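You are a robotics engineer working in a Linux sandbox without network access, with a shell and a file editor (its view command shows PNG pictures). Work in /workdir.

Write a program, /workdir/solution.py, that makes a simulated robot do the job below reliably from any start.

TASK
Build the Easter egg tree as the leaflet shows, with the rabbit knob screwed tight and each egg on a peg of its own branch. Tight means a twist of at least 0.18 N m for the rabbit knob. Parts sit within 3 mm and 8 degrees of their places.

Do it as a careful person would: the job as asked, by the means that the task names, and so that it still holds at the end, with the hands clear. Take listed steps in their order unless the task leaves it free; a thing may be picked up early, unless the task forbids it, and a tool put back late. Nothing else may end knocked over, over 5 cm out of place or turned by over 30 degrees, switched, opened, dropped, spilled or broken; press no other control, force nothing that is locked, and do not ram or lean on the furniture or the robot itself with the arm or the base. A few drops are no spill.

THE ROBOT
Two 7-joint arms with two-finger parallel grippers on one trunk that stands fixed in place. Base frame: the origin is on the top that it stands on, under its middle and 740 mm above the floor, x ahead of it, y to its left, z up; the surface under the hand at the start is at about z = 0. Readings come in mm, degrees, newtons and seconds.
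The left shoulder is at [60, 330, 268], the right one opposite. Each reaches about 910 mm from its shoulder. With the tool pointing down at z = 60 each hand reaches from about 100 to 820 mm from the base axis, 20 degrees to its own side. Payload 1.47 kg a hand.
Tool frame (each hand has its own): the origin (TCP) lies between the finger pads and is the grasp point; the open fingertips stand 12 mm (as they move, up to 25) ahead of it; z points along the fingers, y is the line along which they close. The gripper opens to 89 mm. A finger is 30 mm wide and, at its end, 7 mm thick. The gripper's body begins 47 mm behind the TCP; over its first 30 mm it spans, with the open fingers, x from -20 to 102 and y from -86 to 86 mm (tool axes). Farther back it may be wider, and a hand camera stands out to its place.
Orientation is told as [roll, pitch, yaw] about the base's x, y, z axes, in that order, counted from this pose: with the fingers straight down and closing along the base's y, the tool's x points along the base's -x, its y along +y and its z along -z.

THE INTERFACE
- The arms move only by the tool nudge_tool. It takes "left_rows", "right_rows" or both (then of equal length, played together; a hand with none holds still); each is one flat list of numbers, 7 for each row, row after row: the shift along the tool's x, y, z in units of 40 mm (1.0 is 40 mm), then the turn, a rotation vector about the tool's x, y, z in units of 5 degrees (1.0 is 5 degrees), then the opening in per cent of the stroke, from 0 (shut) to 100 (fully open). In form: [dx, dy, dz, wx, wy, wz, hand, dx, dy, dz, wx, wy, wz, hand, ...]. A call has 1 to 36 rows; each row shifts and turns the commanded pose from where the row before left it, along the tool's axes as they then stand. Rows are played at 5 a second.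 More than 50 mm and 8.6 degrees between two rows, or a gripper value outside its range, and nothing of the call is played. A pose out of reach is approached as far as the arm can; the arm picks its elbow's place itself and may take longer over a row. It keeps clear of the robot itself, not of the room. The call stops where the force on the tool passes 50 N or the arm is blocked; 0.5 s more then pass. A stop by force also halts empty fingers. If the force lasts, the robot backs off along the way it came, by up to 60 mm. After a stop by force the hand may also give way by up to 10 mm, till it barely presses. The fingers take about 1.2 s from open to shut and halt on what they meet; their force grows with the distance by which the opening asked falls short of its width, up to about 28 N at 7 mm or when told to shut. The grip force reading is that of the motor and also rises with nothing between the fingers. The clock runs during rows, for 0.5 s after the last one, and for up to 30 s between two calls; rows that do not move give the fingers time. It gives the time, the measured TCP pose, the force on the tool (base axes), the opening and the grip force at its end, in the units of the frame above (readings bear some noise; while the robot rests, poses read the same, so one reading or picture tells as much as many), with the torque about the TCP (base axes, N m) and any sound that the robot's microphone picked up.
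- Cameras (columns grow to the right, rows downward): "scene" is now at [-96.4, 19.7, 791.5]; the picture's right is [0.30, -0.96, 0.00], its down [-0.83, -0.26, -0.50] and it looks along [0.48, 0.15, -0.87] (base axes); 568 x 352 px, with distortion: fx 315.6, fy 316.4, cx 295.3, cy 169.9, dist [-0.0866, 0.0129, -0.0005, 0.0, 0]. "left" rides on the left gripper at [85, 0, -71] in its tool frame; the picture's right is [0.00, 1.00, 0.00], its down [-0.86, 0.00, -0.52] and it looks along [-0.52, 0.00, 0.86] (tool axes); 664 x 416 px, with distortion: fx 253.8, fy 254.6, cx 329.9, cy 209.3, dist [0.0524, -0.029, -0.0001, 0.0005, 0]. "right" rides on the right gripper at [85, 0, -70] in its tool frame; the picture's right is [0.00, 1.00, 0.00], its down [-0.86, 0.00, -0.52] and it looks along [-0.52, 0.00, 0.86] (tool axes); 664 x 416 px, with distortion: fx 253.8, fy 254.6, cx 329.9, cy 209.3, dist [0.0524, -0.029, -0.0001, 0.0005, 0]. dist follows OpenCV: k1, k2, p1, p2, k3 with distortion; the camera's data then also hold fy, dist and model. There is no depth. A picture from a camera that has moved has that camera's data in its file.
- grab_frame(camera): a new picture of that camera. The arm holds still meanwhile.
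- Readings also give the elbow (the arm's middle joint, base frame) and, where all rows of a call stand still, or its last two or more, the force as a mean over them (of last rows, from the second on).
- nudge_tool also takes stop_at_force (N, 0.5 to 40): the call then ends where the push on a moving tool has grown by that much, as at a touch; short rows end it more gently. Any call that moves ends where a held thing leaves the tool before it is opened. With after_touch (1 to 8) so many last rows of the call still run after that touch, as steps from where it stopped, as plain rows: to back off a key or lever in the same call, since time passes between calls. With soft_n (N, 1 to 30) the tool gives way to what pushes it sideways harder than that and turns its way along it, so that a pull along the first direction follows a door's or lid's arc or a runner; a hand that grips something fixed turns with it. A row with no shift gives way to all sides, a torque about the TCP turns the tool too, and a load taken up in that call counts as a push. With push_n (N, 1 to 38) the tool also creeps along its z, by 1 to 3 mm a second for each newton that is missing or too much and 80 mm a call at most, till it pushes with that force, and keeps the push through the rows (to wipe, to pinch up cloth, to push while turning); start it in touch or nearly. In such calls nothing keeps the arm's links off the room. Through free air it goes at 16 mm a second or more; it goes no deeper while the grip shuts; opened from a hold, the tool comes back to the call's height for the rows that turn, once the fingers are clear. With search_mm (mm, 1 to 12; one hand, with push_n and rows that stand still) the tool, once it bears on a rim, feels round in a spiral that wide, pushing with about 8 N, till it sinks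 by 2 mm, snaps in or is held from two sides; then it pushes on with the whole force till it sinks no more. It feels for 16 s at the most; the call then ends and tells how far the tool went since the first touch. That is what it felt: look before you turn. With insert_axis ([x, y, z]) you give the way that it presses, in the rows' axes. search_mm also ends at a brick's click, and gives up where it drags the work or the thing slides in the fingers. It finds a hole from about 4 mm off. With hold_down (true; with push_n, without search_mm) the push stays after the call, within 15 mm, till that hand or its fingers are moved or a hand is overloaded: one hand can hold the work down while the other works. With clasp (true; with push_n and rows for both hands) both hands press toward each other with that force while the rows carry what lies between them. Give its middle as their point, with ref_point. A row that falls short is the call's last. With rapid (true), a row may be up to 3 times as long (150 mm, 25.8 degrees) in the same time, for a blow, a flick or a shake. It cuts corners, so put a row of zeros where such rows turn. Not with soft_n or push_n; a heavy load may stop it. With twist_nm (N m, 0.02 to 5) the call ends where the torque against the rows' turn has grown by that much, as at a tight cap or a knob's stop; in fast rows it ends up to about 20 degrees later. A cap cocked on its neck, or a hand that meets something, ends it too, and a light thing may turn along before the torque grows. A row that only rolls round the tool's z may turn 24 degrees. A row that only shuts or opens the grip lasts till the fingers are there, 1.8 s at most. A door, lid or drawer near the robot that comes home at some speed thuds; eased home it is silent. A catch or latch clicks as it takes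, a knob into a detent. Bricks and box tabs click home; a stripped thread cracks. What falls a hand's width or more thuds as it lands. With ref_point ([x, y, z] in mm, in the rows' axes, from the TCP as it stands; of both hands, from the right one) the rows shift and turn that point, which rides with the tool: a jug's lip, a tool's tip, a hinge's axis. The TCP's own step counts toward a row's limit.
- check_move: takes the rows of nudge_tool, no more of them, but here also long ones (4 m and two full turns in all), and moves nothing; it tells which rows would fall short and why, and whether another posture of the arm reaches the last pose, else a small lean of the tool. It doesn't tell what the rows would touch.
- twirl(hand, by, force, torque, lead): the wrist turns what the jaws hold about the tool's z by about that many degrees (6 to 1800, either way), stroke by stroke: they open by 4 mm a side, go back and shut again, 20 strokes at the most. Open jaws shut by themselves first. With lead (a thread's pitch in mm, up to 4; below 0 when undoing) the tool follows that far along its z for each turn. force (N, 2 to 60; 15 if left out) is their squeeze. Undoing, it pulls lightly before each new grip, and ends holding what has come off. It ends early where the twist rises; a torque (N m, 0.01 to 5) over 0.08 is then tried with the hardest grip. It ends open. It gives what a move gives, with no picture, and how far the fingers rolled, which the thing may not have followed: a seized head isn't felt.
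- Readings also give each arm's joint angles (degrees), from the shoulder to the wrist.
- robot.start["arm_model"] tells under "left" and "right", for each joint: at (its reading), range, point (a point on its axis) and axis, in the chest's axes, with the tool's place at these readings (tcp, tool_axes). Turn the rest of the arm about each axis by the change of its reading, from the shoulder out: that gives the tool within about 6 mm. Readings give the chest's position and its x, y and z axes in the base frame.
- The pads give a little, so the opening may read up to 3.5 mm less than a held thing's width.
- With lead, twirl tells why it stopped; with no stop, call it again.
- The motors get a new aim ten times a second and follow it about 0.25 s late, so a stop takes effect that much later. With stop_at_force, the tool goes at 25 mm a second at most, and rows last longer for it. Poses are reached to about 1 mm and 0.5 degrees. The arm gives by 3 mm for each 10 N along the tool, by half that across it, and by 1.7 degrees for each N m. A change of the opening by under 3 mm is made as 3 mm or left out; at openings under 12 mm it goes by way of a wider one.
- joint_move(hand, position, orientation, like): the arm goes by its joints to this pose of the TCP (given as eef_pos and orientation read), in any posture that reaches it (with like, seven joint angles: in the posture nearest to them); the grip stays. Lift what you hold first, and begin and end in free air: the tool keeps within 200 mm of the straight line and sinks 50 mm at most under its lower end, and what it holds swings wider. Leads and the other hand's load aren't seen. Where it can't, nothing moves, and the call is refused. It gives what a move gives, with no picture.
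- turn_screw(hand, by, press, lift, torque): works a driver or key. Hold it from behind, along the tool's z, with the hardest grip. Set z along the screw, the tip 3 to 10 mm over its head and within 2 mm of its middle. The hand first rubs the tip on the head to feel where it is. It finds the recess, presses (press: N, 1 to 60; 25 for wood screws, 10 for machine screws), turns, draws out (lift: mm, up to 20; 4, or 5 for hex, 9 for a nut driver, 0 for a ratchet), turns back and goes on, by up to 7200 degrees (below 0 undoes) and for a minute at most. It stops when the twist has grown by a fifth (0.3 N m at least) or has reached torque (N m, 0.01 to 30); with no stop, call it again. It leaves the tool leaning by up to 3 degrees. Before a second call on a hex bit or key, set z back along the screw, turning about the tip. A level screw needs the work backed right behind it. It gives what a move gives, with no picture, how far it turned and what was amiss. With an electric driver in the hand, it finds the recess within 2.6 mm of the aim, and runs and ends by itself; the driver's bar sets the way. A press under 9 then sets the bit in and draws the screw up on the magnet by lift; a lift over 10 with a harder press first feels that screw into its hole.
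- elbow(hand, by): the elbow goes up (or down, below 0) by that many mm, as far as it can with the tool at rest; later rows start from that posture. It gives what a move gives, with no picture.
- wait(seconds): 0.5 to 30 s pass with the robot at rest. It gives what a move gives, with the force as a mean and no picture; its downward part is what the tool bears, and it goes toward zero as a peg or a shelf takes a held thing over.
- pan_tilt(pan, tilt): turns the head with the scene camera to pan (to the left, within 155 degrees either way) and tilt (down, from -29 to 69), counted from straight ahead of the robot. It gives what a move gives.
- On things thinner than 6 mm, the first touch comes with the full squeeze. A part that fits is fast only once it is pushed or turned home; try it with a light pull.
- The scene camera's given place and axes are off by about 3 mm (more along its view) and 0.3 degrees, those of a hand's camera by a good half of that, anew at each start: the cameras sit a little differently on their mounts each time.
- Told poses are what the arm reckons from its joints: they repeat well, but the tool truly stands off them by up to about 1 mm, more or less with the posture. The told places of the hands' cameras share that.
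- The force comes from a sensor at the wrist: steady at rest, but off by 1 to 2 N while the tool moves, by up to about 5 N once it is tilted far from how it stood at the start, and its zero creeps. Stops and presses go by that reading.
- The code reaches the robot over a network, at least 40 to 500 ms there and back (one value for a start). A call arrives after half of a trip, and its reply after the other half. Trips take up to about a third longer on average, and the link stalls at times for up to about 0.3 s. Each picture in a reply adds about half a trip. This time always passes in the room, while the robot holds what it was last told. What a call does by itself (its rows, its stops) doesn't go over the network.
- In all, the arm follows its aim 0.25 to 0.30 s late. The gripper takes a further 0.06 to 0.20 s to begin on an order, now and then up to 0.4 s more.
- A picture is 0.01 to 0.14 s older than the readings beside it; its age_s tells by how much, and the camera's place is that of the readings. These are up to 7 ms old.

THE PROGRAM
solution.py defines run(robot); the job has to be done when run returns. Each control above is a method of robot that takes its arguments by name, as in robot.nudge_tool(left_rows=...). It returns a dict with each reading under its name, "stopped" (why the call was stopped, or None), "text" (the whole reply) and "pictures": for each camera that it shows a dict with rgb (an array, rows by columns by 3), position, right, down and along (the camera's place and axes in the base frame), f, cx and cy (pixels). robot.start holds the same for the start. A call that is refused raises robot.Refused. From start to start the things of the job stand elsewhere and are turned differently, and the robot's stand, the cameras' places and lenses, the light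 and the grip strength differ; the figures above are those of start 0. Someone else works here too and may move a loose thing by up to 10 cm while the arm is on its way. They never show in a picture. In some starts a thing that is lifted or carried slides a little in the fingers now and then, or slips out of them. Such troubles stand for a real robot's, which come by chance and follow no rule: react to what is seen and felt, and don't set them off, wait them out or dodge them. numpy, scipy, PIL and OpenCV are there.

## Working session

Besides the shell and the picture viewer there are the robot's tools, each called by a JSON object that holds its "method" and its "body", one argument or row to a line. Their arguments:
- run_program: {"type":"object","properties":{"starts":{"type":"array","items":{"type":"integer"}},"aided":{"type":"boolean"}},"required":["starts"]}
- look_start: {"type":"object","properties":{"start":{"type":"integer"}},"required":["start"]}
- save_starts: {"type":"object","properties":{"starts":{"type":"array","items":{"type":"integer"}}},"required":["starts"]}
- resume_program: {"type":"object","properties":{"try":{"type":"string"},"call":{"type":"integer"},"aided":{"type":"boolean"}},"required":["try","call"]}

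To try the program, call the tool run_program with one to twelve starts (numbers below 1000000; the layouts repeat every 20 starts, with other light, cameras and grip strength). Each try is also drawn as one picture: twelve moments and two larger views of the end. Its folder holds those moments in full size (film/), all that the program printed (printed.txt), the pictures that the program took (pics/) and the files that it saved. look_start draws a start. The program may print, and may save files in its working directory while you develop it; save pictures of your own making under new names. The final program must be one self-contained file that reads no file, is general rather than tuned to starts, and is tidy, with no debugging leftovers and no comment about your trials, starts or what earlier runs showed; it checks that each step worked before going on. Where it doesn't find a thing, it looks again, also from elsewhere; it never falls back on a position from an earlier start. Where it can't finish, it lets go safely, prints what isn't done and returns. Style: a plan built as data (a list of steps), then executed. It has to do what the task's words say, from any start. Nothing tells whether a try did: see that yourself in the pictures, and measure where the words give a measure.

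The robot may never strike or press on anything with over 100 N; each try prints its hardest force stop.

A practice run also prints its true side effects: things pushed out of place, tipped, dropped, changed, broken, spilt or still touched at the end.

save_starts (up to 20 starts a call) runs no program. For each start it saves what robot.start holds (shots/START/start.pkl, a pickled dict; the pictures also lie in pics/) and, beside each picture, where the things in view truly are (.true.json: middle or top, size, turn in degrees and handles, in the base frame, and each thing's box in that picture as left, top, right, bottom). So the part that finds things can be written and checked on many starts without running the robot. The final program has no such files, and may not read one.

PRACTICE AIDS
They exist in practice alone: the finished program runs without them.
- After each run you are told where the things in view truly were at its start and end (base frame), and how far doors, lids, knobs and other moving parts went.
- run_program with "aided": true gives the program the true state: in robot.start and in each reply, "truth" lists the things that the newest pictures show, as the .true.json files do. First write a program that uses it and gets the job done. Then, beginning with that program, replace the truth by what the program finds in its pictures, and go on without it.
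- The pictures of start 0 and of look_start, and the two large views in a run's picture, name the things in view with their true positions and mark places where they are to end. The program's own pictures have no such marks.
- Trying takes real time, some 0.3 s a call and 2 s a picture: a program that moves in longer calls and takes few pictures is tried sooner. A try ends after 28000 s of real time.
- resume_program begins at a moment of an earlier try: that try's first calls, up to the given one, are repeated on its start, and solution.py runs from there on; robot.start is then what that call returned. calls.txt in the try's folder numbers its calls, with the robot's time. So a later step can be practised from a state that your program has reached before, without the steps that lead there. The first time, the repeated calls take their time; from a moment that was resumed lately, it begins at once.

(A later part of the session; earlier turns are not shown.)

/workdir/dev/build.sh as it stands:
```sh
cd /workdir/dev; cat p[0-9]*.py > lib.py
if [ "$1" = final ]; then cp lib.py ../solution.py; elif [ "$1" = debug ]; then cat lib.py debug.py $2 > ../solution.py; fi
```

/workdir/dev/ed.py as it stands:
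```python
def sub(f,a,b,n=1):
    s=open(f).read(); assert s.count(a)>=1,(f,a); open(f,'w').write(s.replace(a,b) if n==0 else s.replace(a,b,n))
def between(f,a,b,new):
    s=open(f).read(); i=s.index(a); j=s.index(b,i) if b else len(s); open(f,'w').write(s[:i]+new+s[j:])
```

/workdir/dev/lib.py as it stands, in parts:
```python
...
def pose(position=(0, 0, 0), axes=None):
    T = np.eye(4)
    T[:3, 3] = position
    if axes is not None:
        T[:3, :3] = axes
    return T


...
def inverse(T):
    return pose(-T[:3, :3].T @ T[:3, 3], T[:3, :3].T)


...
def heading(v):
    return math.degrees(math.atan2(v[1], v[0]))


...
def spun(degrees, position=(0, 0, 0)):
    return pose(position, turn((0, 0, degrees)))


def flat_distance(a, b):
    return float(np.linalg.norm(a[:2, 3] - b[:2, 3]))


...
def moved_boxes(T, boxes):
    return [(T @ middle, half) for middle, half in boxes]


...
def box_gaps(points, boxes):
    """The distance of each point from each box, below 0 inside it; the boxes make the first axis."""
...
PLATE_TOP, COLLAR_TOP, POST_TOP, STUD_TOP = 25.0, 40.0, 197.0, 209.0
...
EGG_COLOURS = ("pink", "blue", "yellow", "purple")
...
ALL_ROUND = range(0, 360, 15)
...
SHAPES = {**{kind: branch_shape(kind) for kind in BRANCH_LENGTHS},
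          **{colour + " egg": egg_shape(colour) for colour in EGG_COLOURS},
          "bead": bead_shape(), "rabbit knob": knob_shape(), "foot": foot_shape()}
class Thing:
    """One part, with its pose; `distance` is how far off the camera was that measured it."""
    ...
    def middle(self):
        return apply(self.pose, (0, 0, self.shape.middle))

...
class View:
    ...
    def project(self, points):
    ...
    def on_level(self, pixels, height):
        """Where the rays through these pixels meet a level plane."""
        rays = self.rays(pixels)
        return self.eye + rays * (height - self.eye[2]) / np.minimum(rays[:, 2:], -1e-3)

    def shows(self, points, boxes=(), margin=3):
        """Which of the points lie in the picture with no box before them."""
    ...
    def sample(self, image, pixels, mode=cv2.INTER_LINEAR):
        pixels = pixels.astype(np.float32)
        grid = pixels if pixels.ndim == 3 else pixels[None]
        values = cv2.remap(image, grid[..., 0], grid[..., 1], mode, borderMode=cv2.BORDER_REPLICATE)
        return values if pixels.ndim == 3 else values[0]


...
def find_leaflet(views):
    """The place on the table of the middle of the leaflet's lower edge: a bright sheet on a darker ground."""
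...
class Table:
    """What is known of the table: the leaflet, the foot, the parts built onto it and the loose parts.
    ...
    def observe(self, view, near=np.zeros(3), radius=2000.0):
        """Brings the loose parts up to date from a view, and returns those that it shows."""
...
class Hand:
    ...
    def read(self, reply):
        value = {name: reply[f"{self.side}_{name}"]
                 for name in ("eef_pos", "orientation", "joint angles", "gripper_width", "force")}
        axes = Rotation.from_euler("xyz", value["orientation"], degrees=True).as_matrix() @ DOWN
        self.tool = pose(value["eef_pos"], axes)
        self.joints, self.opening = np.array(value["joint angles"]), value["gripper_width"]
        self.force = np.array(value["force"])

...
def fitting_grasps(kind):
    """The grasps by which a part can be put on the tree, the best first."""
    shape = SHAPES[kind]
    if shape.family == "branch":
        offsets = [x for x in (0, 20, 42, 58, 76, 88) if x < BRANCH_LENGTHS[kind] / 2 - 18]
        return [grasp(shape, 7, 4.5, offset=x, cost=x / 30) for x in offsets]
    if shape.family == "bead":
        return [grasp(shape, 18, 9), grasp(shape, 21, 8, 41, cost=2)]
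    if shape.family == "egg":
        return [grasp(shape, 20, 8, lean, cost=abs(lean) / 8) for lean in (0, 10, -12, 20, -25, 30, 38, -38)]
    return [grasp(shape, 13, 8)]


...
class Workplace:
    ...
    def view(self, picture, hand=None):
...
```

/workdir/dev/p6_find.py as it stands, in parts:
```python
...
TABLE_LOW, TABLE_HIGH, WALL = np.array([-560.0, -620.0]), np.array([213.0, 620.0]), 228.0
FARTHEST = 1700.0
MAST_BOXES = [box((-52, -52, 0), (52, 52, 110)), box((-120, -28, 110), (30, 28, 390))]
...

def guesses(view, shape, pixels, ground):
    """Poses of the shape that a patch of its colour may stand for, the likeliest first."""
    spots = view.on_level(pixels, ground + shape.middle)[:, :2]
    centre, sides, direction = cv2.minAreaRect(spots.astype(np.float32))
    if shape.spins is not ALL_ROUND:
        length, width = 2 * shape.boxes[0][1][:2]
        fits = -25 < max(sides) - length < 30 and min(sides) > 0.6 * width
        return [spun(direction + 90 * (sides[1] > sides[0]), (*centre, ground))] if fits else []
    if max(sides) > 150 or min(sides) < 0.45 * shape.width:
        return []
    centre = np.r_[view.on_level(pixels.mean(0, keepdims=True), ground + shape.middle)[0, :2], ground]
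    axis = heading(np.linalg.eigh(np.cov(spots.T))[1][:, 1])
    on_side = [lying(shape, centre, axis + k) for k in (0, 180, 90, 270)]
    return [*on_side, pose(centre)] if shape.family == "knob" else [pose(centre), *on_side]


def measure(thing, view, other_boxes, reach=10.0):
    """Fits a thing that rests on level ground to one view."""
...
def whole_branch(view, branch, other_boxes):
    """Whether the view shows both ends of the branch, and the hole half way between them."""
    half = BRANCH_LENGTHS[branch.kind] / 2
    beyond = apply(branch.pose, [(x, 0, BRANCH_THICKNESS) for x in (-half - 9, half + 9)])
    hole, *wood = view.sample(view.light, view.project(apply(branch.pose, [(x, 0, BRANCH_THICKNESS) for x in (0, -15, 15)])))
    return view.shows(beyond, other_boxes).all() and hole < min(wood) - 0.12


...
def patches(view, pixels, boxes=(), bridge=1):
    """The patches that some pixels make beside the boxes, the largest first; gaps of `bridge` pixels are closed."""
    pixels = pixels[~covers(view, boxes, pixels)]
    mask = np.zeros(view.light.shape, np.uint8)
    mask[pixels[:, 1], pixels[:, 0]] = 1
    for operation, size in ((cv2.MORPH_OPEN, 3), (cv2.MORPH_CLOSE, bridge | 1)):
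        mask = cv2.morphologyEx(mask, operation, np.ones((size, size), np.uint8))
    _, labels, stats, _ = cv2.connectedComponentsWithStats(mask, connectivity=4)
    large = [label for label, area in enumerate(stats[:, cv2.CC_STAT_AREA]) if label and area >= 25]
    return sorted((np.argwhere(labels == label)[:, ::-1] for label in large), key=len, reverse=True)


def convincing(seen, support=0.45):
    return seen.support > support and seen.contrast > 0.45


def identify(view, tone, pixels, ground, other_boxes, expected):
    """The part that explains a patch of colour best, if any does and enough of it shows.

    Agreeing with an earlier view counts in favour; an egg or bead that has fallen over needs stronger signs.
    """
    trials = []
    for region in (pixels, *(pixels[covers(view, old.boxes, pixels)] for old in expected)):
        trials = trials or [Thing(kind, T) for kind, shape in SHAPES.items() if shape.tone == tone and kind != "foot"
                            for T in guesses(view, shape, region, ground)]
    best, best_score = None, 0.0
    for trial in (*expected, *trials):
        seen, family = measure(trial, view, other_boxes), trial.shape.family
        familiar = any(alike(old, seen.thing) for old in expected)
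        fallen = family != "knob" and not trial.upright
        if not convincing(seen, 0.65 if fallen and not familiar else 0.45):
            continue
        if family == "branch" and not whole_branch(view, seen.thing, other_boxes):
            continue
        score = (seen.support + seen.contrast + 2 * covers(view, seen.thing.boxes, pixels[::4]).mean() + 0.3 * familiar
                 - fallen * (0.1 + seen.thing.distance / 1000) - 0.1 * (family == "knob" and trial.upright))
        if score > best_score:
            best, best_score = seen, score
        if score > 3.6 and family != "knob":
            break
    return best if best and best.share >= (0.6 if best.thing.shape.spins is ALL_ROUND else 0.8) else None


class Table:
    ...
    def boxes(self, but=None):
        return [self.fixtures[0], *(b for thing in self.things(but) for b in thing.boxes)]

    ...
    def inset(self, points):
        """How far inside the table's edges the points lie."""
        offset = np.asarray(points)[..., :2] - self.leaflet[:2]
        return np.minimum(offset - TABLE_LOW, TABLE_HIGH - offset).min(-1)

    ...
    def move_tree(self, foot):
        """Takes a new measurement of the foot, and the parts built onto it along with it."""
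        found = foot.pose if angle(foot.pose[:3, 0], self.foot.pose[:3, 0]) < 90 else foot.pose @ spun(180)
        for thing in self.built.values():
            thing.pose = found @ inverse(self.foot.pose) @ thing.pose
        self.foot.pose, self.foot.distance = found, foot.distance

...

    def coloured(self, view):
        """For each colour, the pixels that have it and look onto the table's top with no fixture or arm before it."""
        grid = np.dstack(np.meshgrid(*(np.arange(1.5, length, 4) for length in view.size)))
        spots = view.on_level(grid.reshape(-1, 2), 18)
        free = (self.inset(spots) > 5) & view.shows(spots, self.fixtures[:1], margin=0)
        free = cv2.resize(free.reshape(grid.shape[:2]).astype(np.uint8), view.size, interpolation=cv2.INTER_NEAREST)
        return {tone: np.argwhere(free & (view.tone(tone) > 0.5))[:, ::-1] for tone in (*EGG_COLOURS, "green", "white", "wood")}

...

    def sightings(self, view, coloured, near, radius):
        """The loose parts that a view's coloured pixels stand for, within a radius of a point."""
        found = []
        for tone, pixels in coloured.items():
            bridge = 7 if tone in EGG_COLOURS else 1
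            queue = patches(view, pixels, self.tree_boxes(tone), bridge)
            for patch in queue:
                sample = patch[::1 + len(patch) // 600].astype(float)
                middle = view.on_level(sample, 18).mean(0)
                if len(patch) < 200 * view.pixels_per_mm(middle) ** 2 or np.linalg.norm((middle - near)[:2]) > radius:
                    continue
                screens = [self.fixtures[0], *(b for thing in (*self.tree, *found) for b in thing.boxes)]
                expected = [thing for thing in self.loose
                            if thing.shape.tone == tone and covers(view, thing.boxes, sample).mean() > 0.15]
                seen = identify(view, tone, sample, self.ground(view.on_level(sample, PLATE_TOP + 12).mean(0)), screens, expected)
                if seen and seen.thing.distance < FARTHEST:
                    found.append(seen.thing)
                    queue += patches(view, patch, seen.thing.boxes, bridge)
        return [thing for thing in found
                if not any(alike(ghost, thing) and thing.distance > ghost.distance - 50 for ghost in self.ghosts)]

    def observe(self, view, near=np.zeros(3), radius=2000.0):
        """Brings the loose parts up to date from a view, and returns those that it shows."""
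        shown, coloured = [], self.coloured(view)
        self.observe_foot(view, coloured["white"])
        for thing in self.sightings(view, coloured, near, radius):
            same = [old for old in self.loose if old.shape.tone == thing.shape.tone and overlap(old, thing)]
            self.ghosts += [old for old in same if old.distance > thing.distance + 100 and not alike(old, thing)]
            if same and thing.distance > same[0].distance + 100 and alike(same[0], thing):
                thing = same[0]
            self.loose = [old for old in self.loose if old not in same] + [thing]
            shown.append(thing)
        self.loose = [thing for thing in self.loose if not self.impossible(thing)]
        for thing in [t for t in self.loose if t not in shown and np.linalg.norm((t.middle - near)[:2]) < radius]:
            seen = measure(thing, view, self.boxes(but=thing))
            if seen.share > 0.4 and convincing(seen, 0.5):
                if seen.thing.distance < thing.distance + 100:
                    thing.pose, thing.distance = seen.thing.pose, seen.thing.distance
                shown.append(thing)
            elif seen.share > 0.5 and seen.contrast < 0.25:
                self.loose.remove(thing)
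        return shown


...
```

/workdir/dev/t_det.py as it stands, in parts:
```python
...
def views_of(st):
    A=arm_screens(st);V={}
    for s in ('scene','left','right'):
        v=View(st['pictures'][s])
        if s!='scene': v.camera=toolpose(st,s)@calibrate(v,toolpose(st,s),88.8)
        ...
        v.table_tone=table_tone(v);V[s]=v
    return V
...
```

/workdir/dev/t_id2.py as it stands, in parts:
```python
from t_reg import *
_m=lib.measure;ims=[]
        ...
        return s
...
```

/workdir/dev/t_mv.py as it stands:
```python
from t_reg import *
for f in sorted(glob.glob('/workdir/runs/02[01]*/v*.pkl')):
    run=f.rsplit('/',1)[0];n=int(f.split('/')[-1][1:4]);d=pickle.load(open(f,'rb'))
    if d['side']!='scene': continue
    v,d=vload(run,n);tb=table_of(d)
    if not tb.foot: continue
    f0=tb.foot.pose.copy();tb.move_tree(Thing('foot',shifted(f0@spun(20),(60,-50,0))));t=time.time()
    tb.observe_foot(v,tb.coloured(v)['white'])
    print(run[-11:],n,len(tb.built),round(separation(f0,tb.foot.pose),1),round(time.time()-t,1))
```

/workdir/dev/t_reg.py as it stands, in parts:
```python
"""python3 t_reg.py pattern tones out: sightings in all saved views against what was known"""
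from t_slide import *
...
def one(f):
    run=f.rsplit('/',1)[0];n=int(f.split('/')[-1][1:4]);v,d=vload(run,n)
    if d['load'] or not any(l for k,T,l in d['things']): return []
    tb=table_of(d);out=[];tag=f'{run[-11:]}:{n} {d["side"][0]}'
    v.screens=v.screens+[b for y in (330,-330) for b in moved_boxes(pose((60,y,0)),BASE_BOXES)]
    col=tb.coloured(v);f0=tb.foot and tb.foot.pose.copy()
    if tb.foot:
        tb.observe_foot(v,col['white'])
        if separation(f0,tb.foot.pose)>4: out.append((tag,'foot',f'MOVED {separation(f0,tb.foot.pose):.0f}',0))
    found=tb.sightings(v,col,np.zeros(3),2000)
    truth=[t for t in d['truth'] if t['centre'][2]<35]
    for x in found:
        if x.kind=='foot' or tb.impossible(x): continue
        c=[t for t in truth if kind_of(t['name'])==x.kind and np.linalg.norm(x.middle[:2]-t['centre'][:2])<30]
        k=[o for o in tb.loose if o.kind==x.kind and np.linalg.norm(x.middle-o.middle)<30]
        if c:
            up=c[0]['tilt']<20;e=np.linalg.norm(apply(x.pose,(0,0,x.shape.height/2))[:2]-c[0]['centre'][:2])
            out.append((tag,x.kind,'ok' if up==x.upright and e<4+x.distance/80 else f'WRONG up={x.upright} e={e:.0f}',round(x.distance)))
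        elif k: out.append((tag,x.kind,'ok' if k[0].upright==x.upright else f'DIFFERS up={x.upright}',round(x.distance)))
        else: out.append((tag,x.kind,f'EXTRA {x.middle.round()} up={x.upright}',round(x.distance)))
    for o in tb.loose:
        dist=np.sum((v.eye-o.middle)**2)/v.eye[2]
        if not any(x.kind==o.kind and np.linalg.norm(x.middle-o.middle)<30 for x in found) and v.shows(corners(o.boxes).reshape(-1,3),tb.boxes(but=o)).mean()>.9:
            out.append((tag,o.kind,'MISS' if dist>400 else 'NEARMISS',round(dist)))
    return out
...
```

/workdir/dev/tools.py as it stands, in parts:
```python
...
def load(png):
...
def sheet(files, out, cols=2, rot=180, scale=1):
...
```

```bash
cd /workdir/dev; cat > /tmp/e.py <<'EOF'
from ed import *
f='p6_find.py'
between(f,'    def coloured(self, view):','    def sightings(self','''    def open_ground(self, view):
        """The mask of the pixels that look onto the table's top with no fixture or arm before it."""
        grid = np.dstack(np.meshgrid(*(np.arange(1.5, length, 4) for length in view.size)))
        spots = view.on_level(grid.reshape(-1, 2), 18)
        free = (self.inset(spots) > 5) & view.shows(spots, self.fixtures[:1], margin=2)
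        return cv2.resize(free.reshape(grid.shape[:2]).astype(np.uint8), view.size, interpolation=cv2.INTER_NEAREST)

    def observe_foot(self, view, ground):
        """Brings the foot up to date from a view; the parts built onto it hide some of it."""
        shape = SHAPES["foot"]
        if self.foot:
            riding = [b for thing in self.built.values() for b in moved_boxes(inverse(self.foot.pose), thing.boxes)]
            shape = shape._replace(boxes=shape.boxes + riding)
            seen = measure(Thing("foot", self.foot.pose, shape=shape), view, self.fixtures[:1])
            if convincing(seen):
                if seen.share > 0.8 and seen.thing.distance < self.foot.distance:
                    self.move_tree(seen.thing)
                return
        seen = measure(Thing("foot", foot_guess(view, ground), shape=shape), view, self.fixtures[:1])
        if convincing(seen) and seen.share > 0.8:
            self.foot = self.foot or seen.thing
            self.move_tree(seen.thing)

''')
sub(f,'''    def sightings(self, view, coloured, near, radius):
        """The loose parts that a view's coloured pixels stand for, within a radius of a point."""
        found = []
        for tone, pixels in coloured.items():
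            bridge = 7 if tone in EGG_COLOURS else 1
''','''    def sightings(self, view, ground, near, radius):
        """The loose parts that a view shows on the open ground, within a radius of a point."""
        found = []
        for tone in (*EGG_COLOURS, "green", "white", "wood"):
            pixels, bridge = np.argwhere(ground & (view.tone(tone) > 0.5))[:, ::-1], 7 if tone in EGG_COLOURS else 1
''')
sub(f,'''        shown, coloured = [], self.coloured(view)
        self.observe_foot(view, coloured["white"])
        for thing in self.sightings(view, coloured, near, radius):''','''        shown, ground = [], self.open_ground(view)
        self.observe_foot(view, ground)
        for thing in self.sightings(view, ground, near, radius):''')
sub(f,'def guesses(view','''def foot_guess(view, mask):
    """The pose at which the foot's plate takes in the most white within a mask, and leaves the least round it."""
    grid = np.stack(np.meshgrid(np.arange(0, 800, 4), np.arange(-700, 700, 4), PLATE_TOP - 5), -1)[:, :, 0]
    white = view.sample(view.tone("white") * mask, view.project(grid))
    offsets = np.stack(np.meshgrid(np.arange(-140, 141, 4), np.arange(-140, 141, 4), 0), -1)[:, :, 0]
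    gaps = box_gaps(offsets, [(spun(degrees), SHAPES["foot"].boxes[0][1]) for degrees in range(0, 180, 4)])
    scores = np.array([cv2.filter2D(white, -1, (gap < 0) - 1.0 * ((gap > 4) & (gap < 24))) for gap in gaps])
    k, row, column = np.unravel_index(scores.argmax(), scores.shape)
    return spun(4 * k, grid[row, column] * (1, 1, 0))


def guesses(view''')
sub(f,'bridge | 1','bridge')
sub(f,'''    if shape.spins is not ALL_ROUND:
        length, width''','''    if shape.family == "branch":
        length, width''')
sub('t_reg.py',"col=tb.coloured(v)","col=tb.open_ground(v)");sub('t_reg.py',"col['white']","col")
sub('t_mv.py',"tb.coloured(v)['white']","tb.open_ground(v)");sub('t_id2.py','tb.coloured(v)','tb.open_ground(v)')
sub('t_mv.py',"    print(run","    g=foot_guess(v,tb.open_ground(v));print(round(flat_distance(g,f0)),end=' ')\n    print(run")
EOF
PYTHONPATH=. python3 /tmp/e.py; sh build.sh; python3 t_mv.py | awk '{printf "%s | ", $0} END {print ""}'
```

```text
6 /020_start0 4 0 2.6 1.2 | 11 /020_start0 249 11 3.0 1.1 | 12 /020_start0 291 13 3.2 1.2 | 10 /020_start0 345 16 2.2 1.2 | 1 /020_start8 5 0 1.8 1.1 | 9 /020_start8 74 0 8.3 1.1 | 9 /020_start8 76 0 8.3 1.1 | 9 /020_start8 78 0 8.3 1.1 | 9 /020_start8 80 0 8.3 1.1 | 9 /020_start8 82 0 8.3 1.1 | 9 /020_start8 84 0 8.3 1.2 | 9 /020_start8 86 0 8.3 1.3 | 9 /020_start8 88 0 8.3 1.2 | 0 021_start21 4 0 3.9 1.1 | 55 021_start21 346 16 80.6 1.2 | 2 021_start22 5 0 2.6 1.5 | 2 021_start23 5 0 0.7 1.2 | 690 021_start23 404 16 80.6 1.2 | 6 021_start24 5 0 9.8 1.3 | 6 021_start24 58 2 8.2 1.1 | 49 021_start24 409 16 80.6 1.3 | 3 021_start28 5 0 1.6 1.3 | 3 021_start28 166 2 3.5 1.3 | 44 021_start28 268 7 80.6 1.3 | 44 021_start28 295 7 80.6 1.2 | 4 021_start28 542 16 6.3 1.4 | 3 021_start31 5 0 1.8 1.1 | 7 021_start31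 17 0 5.3 1.2 | 4 021_start31 132 6 4.4 1.1 | 8 021_start31 368 16 3.8 1.2 | 
```

```bash
cd /workdir/dev; cat > /tmp/e.py <<'EOF'
from ed import *
f='p6_find.py'
between(f,'            if convincing(seen):\n                if seen.share > 0.8 and','        seen = measure(Thing("foot", foot_guess','''            if convincing(seen) and seen.share > 0.8 and seen.thing.distance < self.foot.distance:
                self.move_tree(seen.thing)
            if convincing(seen) or seen.share < 0.4:
                return
''')
sub(f,'(gap < 0) - 1.0 * ((gap > 4) & (gap < 24))','(gap < 0) - 2.0 * ((gap > 8) & (gap < 28))')
EOF
PYTHONPATH=. python3 /tmp/e.py; sh build.sh; python3 t_mv.py | awk '{printf "%s | ", $0} END {print ""}'; python3 t_det2.py | cut -c1-220
```

```text
6 /020_start0 4 0 2.6 1.1 | 8 /020_start0 249 11 2.9 1.4 | 8 /020_start0 291 13 3.2 1.0 | 7 /020_start0 345 16 2.2 1.2 | 1 /020_start8 5 0 1.8 1.3 | 9 /020_start8 74 0 8.3 1.2 | 9 /020_start8 76 0 8.3 1.3 | 9 /020_start8 78 0 8.3 1.3 | 9 /020_start8 80 0 8.3 1.1 | 9 /020_start8 82 0 8.3 1.1 | 9 /020_start8 84 0 8.3 1.2 | 9 /020_start8 86 0 8.3 1.2 | 9 /020_start8 88 0 8.3 1.1 | 4 021_start21 4 0 3.9 1.2 | 55 021_start21 346 16 80.6 1.1 | 2 021_start22 5 0 2.7 1.4 | 3 021_start23 5 0 0.6 1.5 | 688 021_start23 404 16 80.6 1.2 | 6 021_start24 5 0 9.8 1.3 | 6 021_start24 58 2 8.2 1.1 | 51 021_start24 409 16 80.6 1.3 | 3 021_start28 5 0 1.6 1.2 | 3 021_start28 166 2 3.5 1.5 | 47 021_start28 268 7 80.6 1.2 | 47 021_start28 295 7 80.6 1.6 | 46 021_start28 542 16 80.6 1.4 | 3 021_start31 5 0 1.8 1.3 | 7 021_start31 17 0 5.3 1.5 | 4 021_start31 132 6 4.4 1.1 | 8 021_start31 368 16 3.8 1.1 | 
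0 16 5.5 ['MISS blue egg [137.0, -42.0, 25.0]', 'EXTRA rabbit knob [225. 111.  16.] up=False d=408'] [1.6 1.8 3.7]
1 14 4.3 ['MISS long branch [252.0, 326.0, 13.0]', 'MISS bead [226.0, -419.0, 17.0]', 'MISS blue egg [237.0, -578.0, 25.0]', 'MISS short branch [410.0, 40.0, 13.0]', 'EXTRA shortest branch [416.  40.   7.] up=True d=321'
2 16 5.4 ['MISS shortest branch [212.0, 419.0, 13.0]', 'EXTRA rabbit knob [428.  73.  16.] up=False d=389'] [2.3 2.3 2.5]
3 17 4.4 ['EXTRA rabbit knob [ 466. -258.   16.] up=False d=479'] [2.5 2.5 2.5]
4 17 4.1 ['EXTRA rabbit knob [ 355. -164.   16.] up=False d=350'] [1.8 2.1 2.5]
5 17 4.5 ['EXTRA rabbit knob [ 451. -158.   16.] up=False d=456'] [1.9 2.  2.5]
6 17 3.9 ['EXTRA rabbit knob [205. -50.  16.] up=False d=882'] [3.1 3.2 3.5]
7 17 5.1 ['EXTRA rabbit knob [449. -53.  16.] up=False d=347'] [6.7 6.8 7. ]
8 14 3.6 ['MISS longest branch [502.0, 405.0, 13.0]', 'MISS long branch [183.0, 480.0, 13.0]', 'MISS blue egg [141.0, 16.0, 25.0]', 'EXTRA rabbit knob [257.  79.  16.] up=False d=416'] [1.9 2.1 7.8]
9 15 3.8 ['MISS long branch [475.0, 408.0, 13.0]', 'MISS short branch [166.0, 49.0, 13.0]', 'EXTRA rabbit knob [ 229. -413.   16.] up=False d=1104'] [2.  2.3 2.4]
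10 15 4.2 ['MISS long branch [321.0, 482.0, 13.0]', 'MISS bead [115.0, -14.0, 17.0]', 'EXTRA rabbit knob [184.  80.  16.] up=False d=864'] [3.2 3.2 4.5]
11 16 4.7 ['MISS long branch [273.0, 619.0, 13.0]', 'EXTRA rabbit knob [ 313. -312.   16.] up=False d=392'] [6.2 6.6 7. ]
12 15 4.7 ['MISS long branch [372.0, 333.0, 13.0]'] [2.1 2.2 2.9]
13 14 3.8 ['MISS pink egg [319.0, -456.0, 25.0]', 'MISS long branch [520.0, 483.0, 13.0]'] [ 1.7  2.4 16. ]
14 15 3.5 ['MISS long branch [179.0, 456.0, 13.0]', 'MISS shortest branch [328.0, 627.0, 13.0]', 'EXTRA rabbit knob [411. 246.  16.] up=False d=349'] [11.  11.4 11.6]
15 16 4.8 ['MISS long branch [198.0, 512.0, 13.0]', 'MISS short branch [367.0, 228.0, 13.0]', 'EXTRA shortest branch [373. 228.   7.] up=True d=341', 'EXTRA rabbit knob [491. 166.  16.] up=False d=377'] [6.9 7.1 8. ]
16 17 4.0 ['EXTRA rabbit knob [ 654. -434.   16.] up=False d=1683'] [4.9 5.  5.6]
17 16 4.8 ['MISS long branch [274.0, 477.0, 13.0]', 'EXTRA rabbit knob [236.  27.  16.] up=False d=897'] [2.8 3.  3.9]
18 15 4.4 ['MISS blue egg [217.0, -370.0, 25.0]', 'MISS purple egg [261.0, -543.0, 25.0]', 'EXTRA rabbit knob [ 440. -381.   16.] up=False d=435'] [2.2 2.5 5.3]
19 16 4.6 ['MISS longest branch [414.0, 521.0, 13.0]', 'EXTRA rabbit knob [387. -71.  16.] up=False d=428'] [2.4 3.2 3.4]
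```

```bash
cd /workdir/dev; cat > t_x.py <<'EOF'
from t_det2 import *
import lib
i=int(sys.argv[1]);tone=sys.argv[2];c=np.array(eval(sys.argv[3]),float)
st=pickle.load(open(f'../shots/{i}/start.pkl','rb'));V=views_of(st);tb=Table(find_leaflet(V.values()));_m=lib.measure
def m(t,*a,**k):
    s=_m(t,*a,**k)
    if t.shape.tone==tone and np.linalg.norm(t.middle[:2]-c)<50: print('  ',t.kind,'up' if t.upright else 'ly',t.middle.round(),round(heading(t.pose[:3,0])),'->',s.thing.middle.round(1),'sup %.2f col %.2f con %.2f sh %.2f d %.0f'%(s.support,s.colour,s.contrast,s.share,s.thing.distance))
    return s
lib.measure=m;ims=[]
for s,v in V.items():
    print(s);tb.observe(v);print('  =>',[(t.kind,t.middle.round()) for t in tb.loose if np.linalg.norm(t.middle[:2]-c)<50])
    g=tb.open_ground(v);im=(255*(v.rgb/255)**.7*(0.5+0.5*g[...,None])).astype(np.uint8);ims.append(cv2.resize(im,(664,416)))
sheet(ims,'/workdir/pics/z.png',2)
EOF
python3 t_x.py 15 green 367,228; python3 t_x.py 1 green 410,40
```

```text
scene
   short branch up [377. 231.   7.] 1 -> [376.2 230.2   7. ] sup 0.89 col 1.00 con 1.00 sh 1.00 d 1122
  => [('short branch', array([376., 230.,   7.]))]
left
   short branch up [376. 230.   7.] 0 -> [366.5 228.3   7. ] sup 0.96 col 1.00 con 1.00 sh 0.85 d 341
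   short branch up [376. 229.   7.] 180 -> [366.5 228.3   7. ] sup 0.96 col 1.00 con 1.00 sh 0.85 d 341
   shortest branch up [376. 229.   7.] 180 -> [373.2 228.3   7. ] sup 0.66 col 1.00 con 0.82 sh 1.00 d 341
   short branch up [376. 230.   7.] 0 -> [366.5 228.3   7. ] sup 0.96 col 1.00 con 1.00 sh 0.85 d 341
   short branch up [376. 230.   7.] 0 -> [366.5 228.3   7. ] sup 0.96 col 1.00 con 1.00 sh 0.85 d 341
  => [('shortest branch', array([373., 228.,   7.]))]
right
   shortest branch up [373. 228.   7.] 180 -> [373.2 226.5   7. ] sup 0.70 col 0.97 con 0.87 sh 0.67 d 862
   shortest branch up [389. 228.   7.] 180 -> [385.  226.5   7. ] sup 0.78 col 0.98 con 0.95 sh 0.76 d 866
   shortest branch up [373. 228.   7.] 180 -> [373.2 226.5   7. ] sup 0.70 col 0.97 con 0.87 sh 0.67 d 862
  => [('shortest branch', array([373., 228.,   7.]))]
scene
   short branch up [413.  45.   7.] 2 -> [411.4  44.1   7. ] sup 0.97 col 1.00 con 1.00 sh 1.00 d 1103
  => [('short branch', array([411.,  44.,   7.]))]
left
   short branch up [411.  44.   7.] 1 -> [409.2  40.2   7. ] sup 0.98 col 1.00 con 1.00 sh 0.85 d 321
   short branch up [418.  41.   7.] 1 -> [409.2  40.2   7. ] sup 0.98 col 1.00 con 1.00 sh 0.85 d 321
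   shortest branch up [418.  41.   7.] 1 -> [416.1  40.4   7. ] sup 0.65 col 1.00 con 0.83 sh 1.00 d 321
   short branch up [411.  44.   7.] 1 -> [409.2  40.2   7. ] sup 0.98 col 1.00 con 1.00 sh 0.85 d 321
   short branch up [411.  44.   7.] 1 -> [409.2  40.2   7. ] sup 0.98 col 1.00 con 1.00 sh 0.85 d 321
  => [('shortest branch', array([416.,  40.,   7.]))]
right
   shortest branch up [416.  40.   7.] 1 -> [416.1  40.4   7. ] sup 0.00 col 0.00 con 0.00 sh 0.00 d 1164
  => [('shortest branch', array([416.,  40.,   7.]))]
```

View /workdir/pics/z.png

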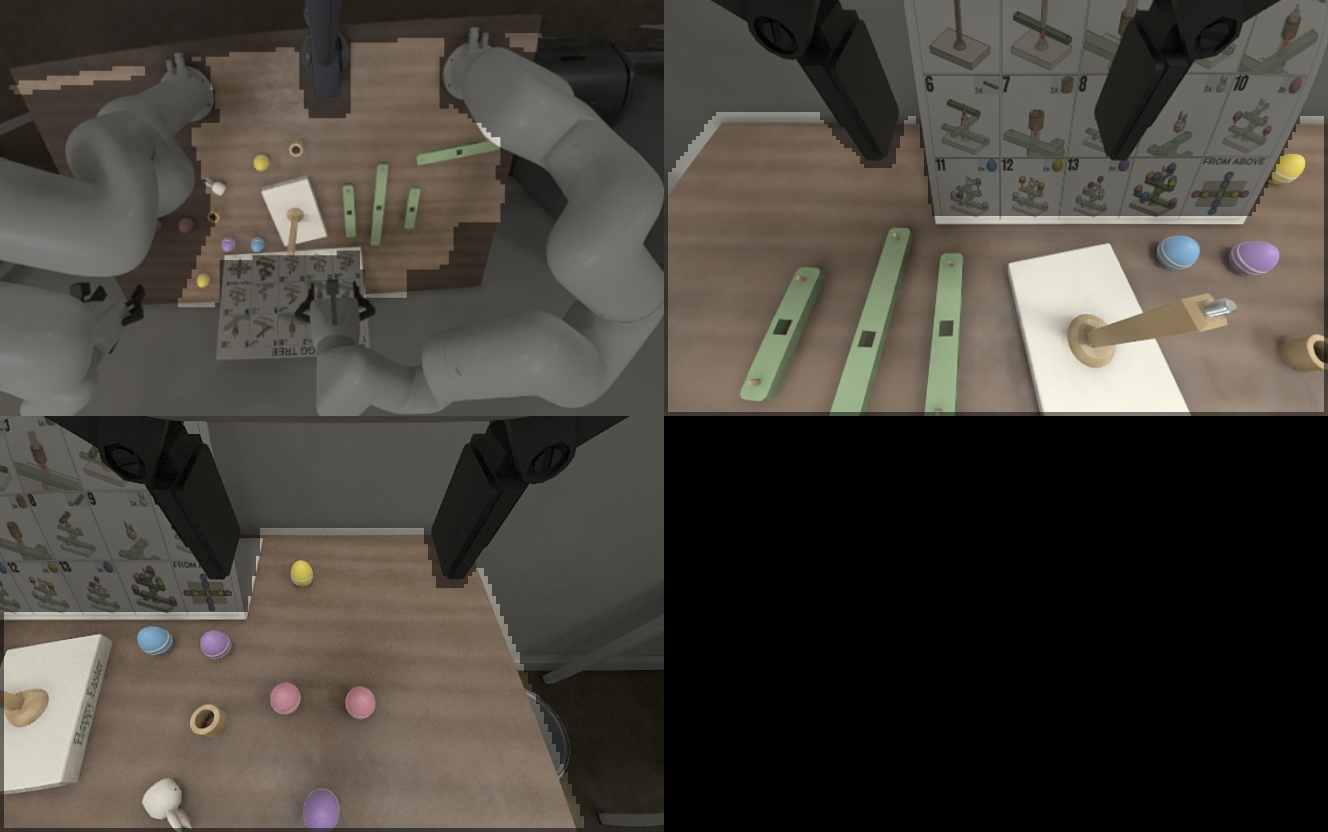

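```bash
cd /workdir/dev; cat > /tmp/e.py <<'EOF'
from ed import *
f='p6_find.py'
sub(f,'''        if family == "branch" and not whole_branch(view, seen.thing, other_boxes):
            continue
''','')
sub(f,'''    return best if best and best.share >= (0.6 if best.thing.shape.spins is ALL_ROUND else 0.8) else None
''','''    if best and tone == "green":
        return best if best.share >= 0.8 and whole_branch(view, best.thing, other_boxes) else None
    return best if best and best.share >= 0.6 else None
''')
sub(f,'''    return view.shows(beyond, other_boxes).all() and hole < min(wood) - 0.12
''','''    ends = view.shows(beyond, other_boxes) & (view.sample(view.tone("green"), view.project(beyond)) < 0.5)
    return ends.all() and hole < min(wood) - 0.12
''')
sub(f,'FARTHEST = 1700.0','FARTHEST = 1660.0')
EOF
PYTHONPATH=. python3 /tmp/e.py; sh build.sh; export OMP_NUM_THREADS=1 OPENBLAS_NUM_THREADS=1; python3 t_det2.py | cut -c1-220 > det5.txt & python3 t_reg.py 020,021 reg1.txt; wait; grep -v " ok " reg1.txt | grep -v "MISS 1[6-9]..$\|MISS [2-9]...$" | cut -c1-100 | head -40; sed "s/'EXTRA rabbit knob[^']*False d=...'/K/" det5.txt
```

```text
417 [(('bead', 'MISS'), 1), (('bead', 'ok'), 175), (('branch', 'MISS'), 11), (('branch', 'NEARMISS'), 1), (('branch', 'ok'), 137), (('egg', 'EXTRA'), 1), (('egg', 'MISS'), 8), (('egg', 'WRONG'), 1), (('egg', 'ok'), 790), (('foot', 'MOVED'), 2), (('knob', 'EXTRA'), 2), (('knob', 'MISS'), 2), (('knob', 'NEARMISS'), 3), (('knob', 'ok'), 93)]
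/020_start0:20 l short branch MISS 746
/020_start0:291 s yellow egg EXTRA [477. -66.  22.] up=True 1176
/020_start8:7 l shortest branch MISS 467
021_start22:25 r shortest branch MISS 614
021_start22:74 l shortest branch MISS 1049
021_start23:23 l short branch MISS 637
021_start23:101 l shortest branch MISS 818
021_start24:5 s long branch MISS 1457
021_start24:54 l long branch NEARMISS 318
021_start28:97 l rabbit knob MISS 856
021_start28:264 l rabbit knob EXTRA [206. -10.  14.] up=True 208
021_start28:295 s rabbit knob EXTRA [202. -15.  14.] up=True 877
021_start28:295 s rabbit knob MISS 943
021_start31:11 r foot MOVED 61 0
021_start31:13 r foot MOVED 61 0
021_start31:35 l long branch MISS 1497
021_start31:52 l long branch MISS 1441
021_start31:147 l yellow egg WRONG up=True e=21 719
021_start31:306 r rabbit knob NEARMISS 251
021_start31:344 r rabbit knob NEARMISS 286
021_start31:364 r rabbit knob NEARMISS 313
0 16 5.2 ['MISS blue egg [137.0, -42.0, 25.0]', K] [1.6 1.8 3.7]
1 14 5.2 ['MISS long branch [252.0, 326.0, 13.0]', 'MISS bead [226.0, -419.0, 17.0]', 'MISS blue egg [237.0, -578.0, 25.0]', K] [3.4 3.6 4.9]
2 16 3.8 ['MISS shortest branch [212.0, 419.0, 13.0]', K] [2.3 2.3 2.5]
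3 17 2.6 [K] [2.5 2.5 2.5]
4 17 4.1 [K] [1.8 2.1 2.5]
5 17 5.2 [K] [1.9 2.  2.5]
6 17 4.5 [K] [3.1 3.2 3.5]
7 17 6.0 [K] [6.7 6.8 7. ]
8 14 3.4 ['MISS longest branch [502.0, 405.0, 13.0]', 'MISS long branch [183.0, 480.0, 13.0]', 'MISS blue egg [141.0, 16.0, 25.0]', K] [1.9 2.1 7.8]
9 15 2.4 ['MISS long branch [475.0, 408.0, 13.0]', 'MISS short branch [166.0, 49.0, 13.0]', 'EXTRA rabbit knob [ 229. -413.   16.] up=False d=1104'] [2.  2.3 2.4]
10 15 2.7 ['MISS long branch [321.0, 482.0, 13.0]', 'MISS bead [115.0, -14.0, 17.0]', K] [3.2 3.2 4.5]
11 16 5.2 ['MISS long branch [273.0, 619.0, 13.0]', K] [6.2 6.6 7. ]
12 15 5.2 ['MISS long branch [372.0, 333.0, 13.0]'] [2.1 2.2 2.9]
13 14 5.1 ['MISS pink egg [319.0, -456.0, 25.0]', 'MISS long branch [520.0, 483.0, 13.0]'] [ 1.7  2.4 16. ]
14 15 4.7 ['MISS long branch [179.0, 456.0, 13.0]', 'MISS shortest branch [328.0, 627.0, 13.0]', K] [11.  11.4 11.6]
15 16 5.7 ['MISS long branch [198.0, 512.0, 13.0]', K] [6.9 7.1 8. ]
16 16 2.7 [] [4.9 5.  5.6]
17 16 3.9 ['MISS long branch [274.0, 477.0, 13.0]', K] [2.8 3.  3.9]
18 15 2.9 ['MISS blue egg [217.0, -370.0, 25.0]', 'MISS purple egg [261.0, -543.0, 25.0]', K] [2.2 2.5 5.3]
19 16 3.3 ['MISS longest branch [414.0, 521.0, 13.0]', K] [2.4 3.2 3.4]
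```

```bash
cd /workdir/dev; sh build.sh debug; python3 -c "import ast;ast.parse(open('../solution.py').read())"; python3 -m pyflakes lib.py 2>&1 | head
```

```text
python3.13: No module named pyflakes
```

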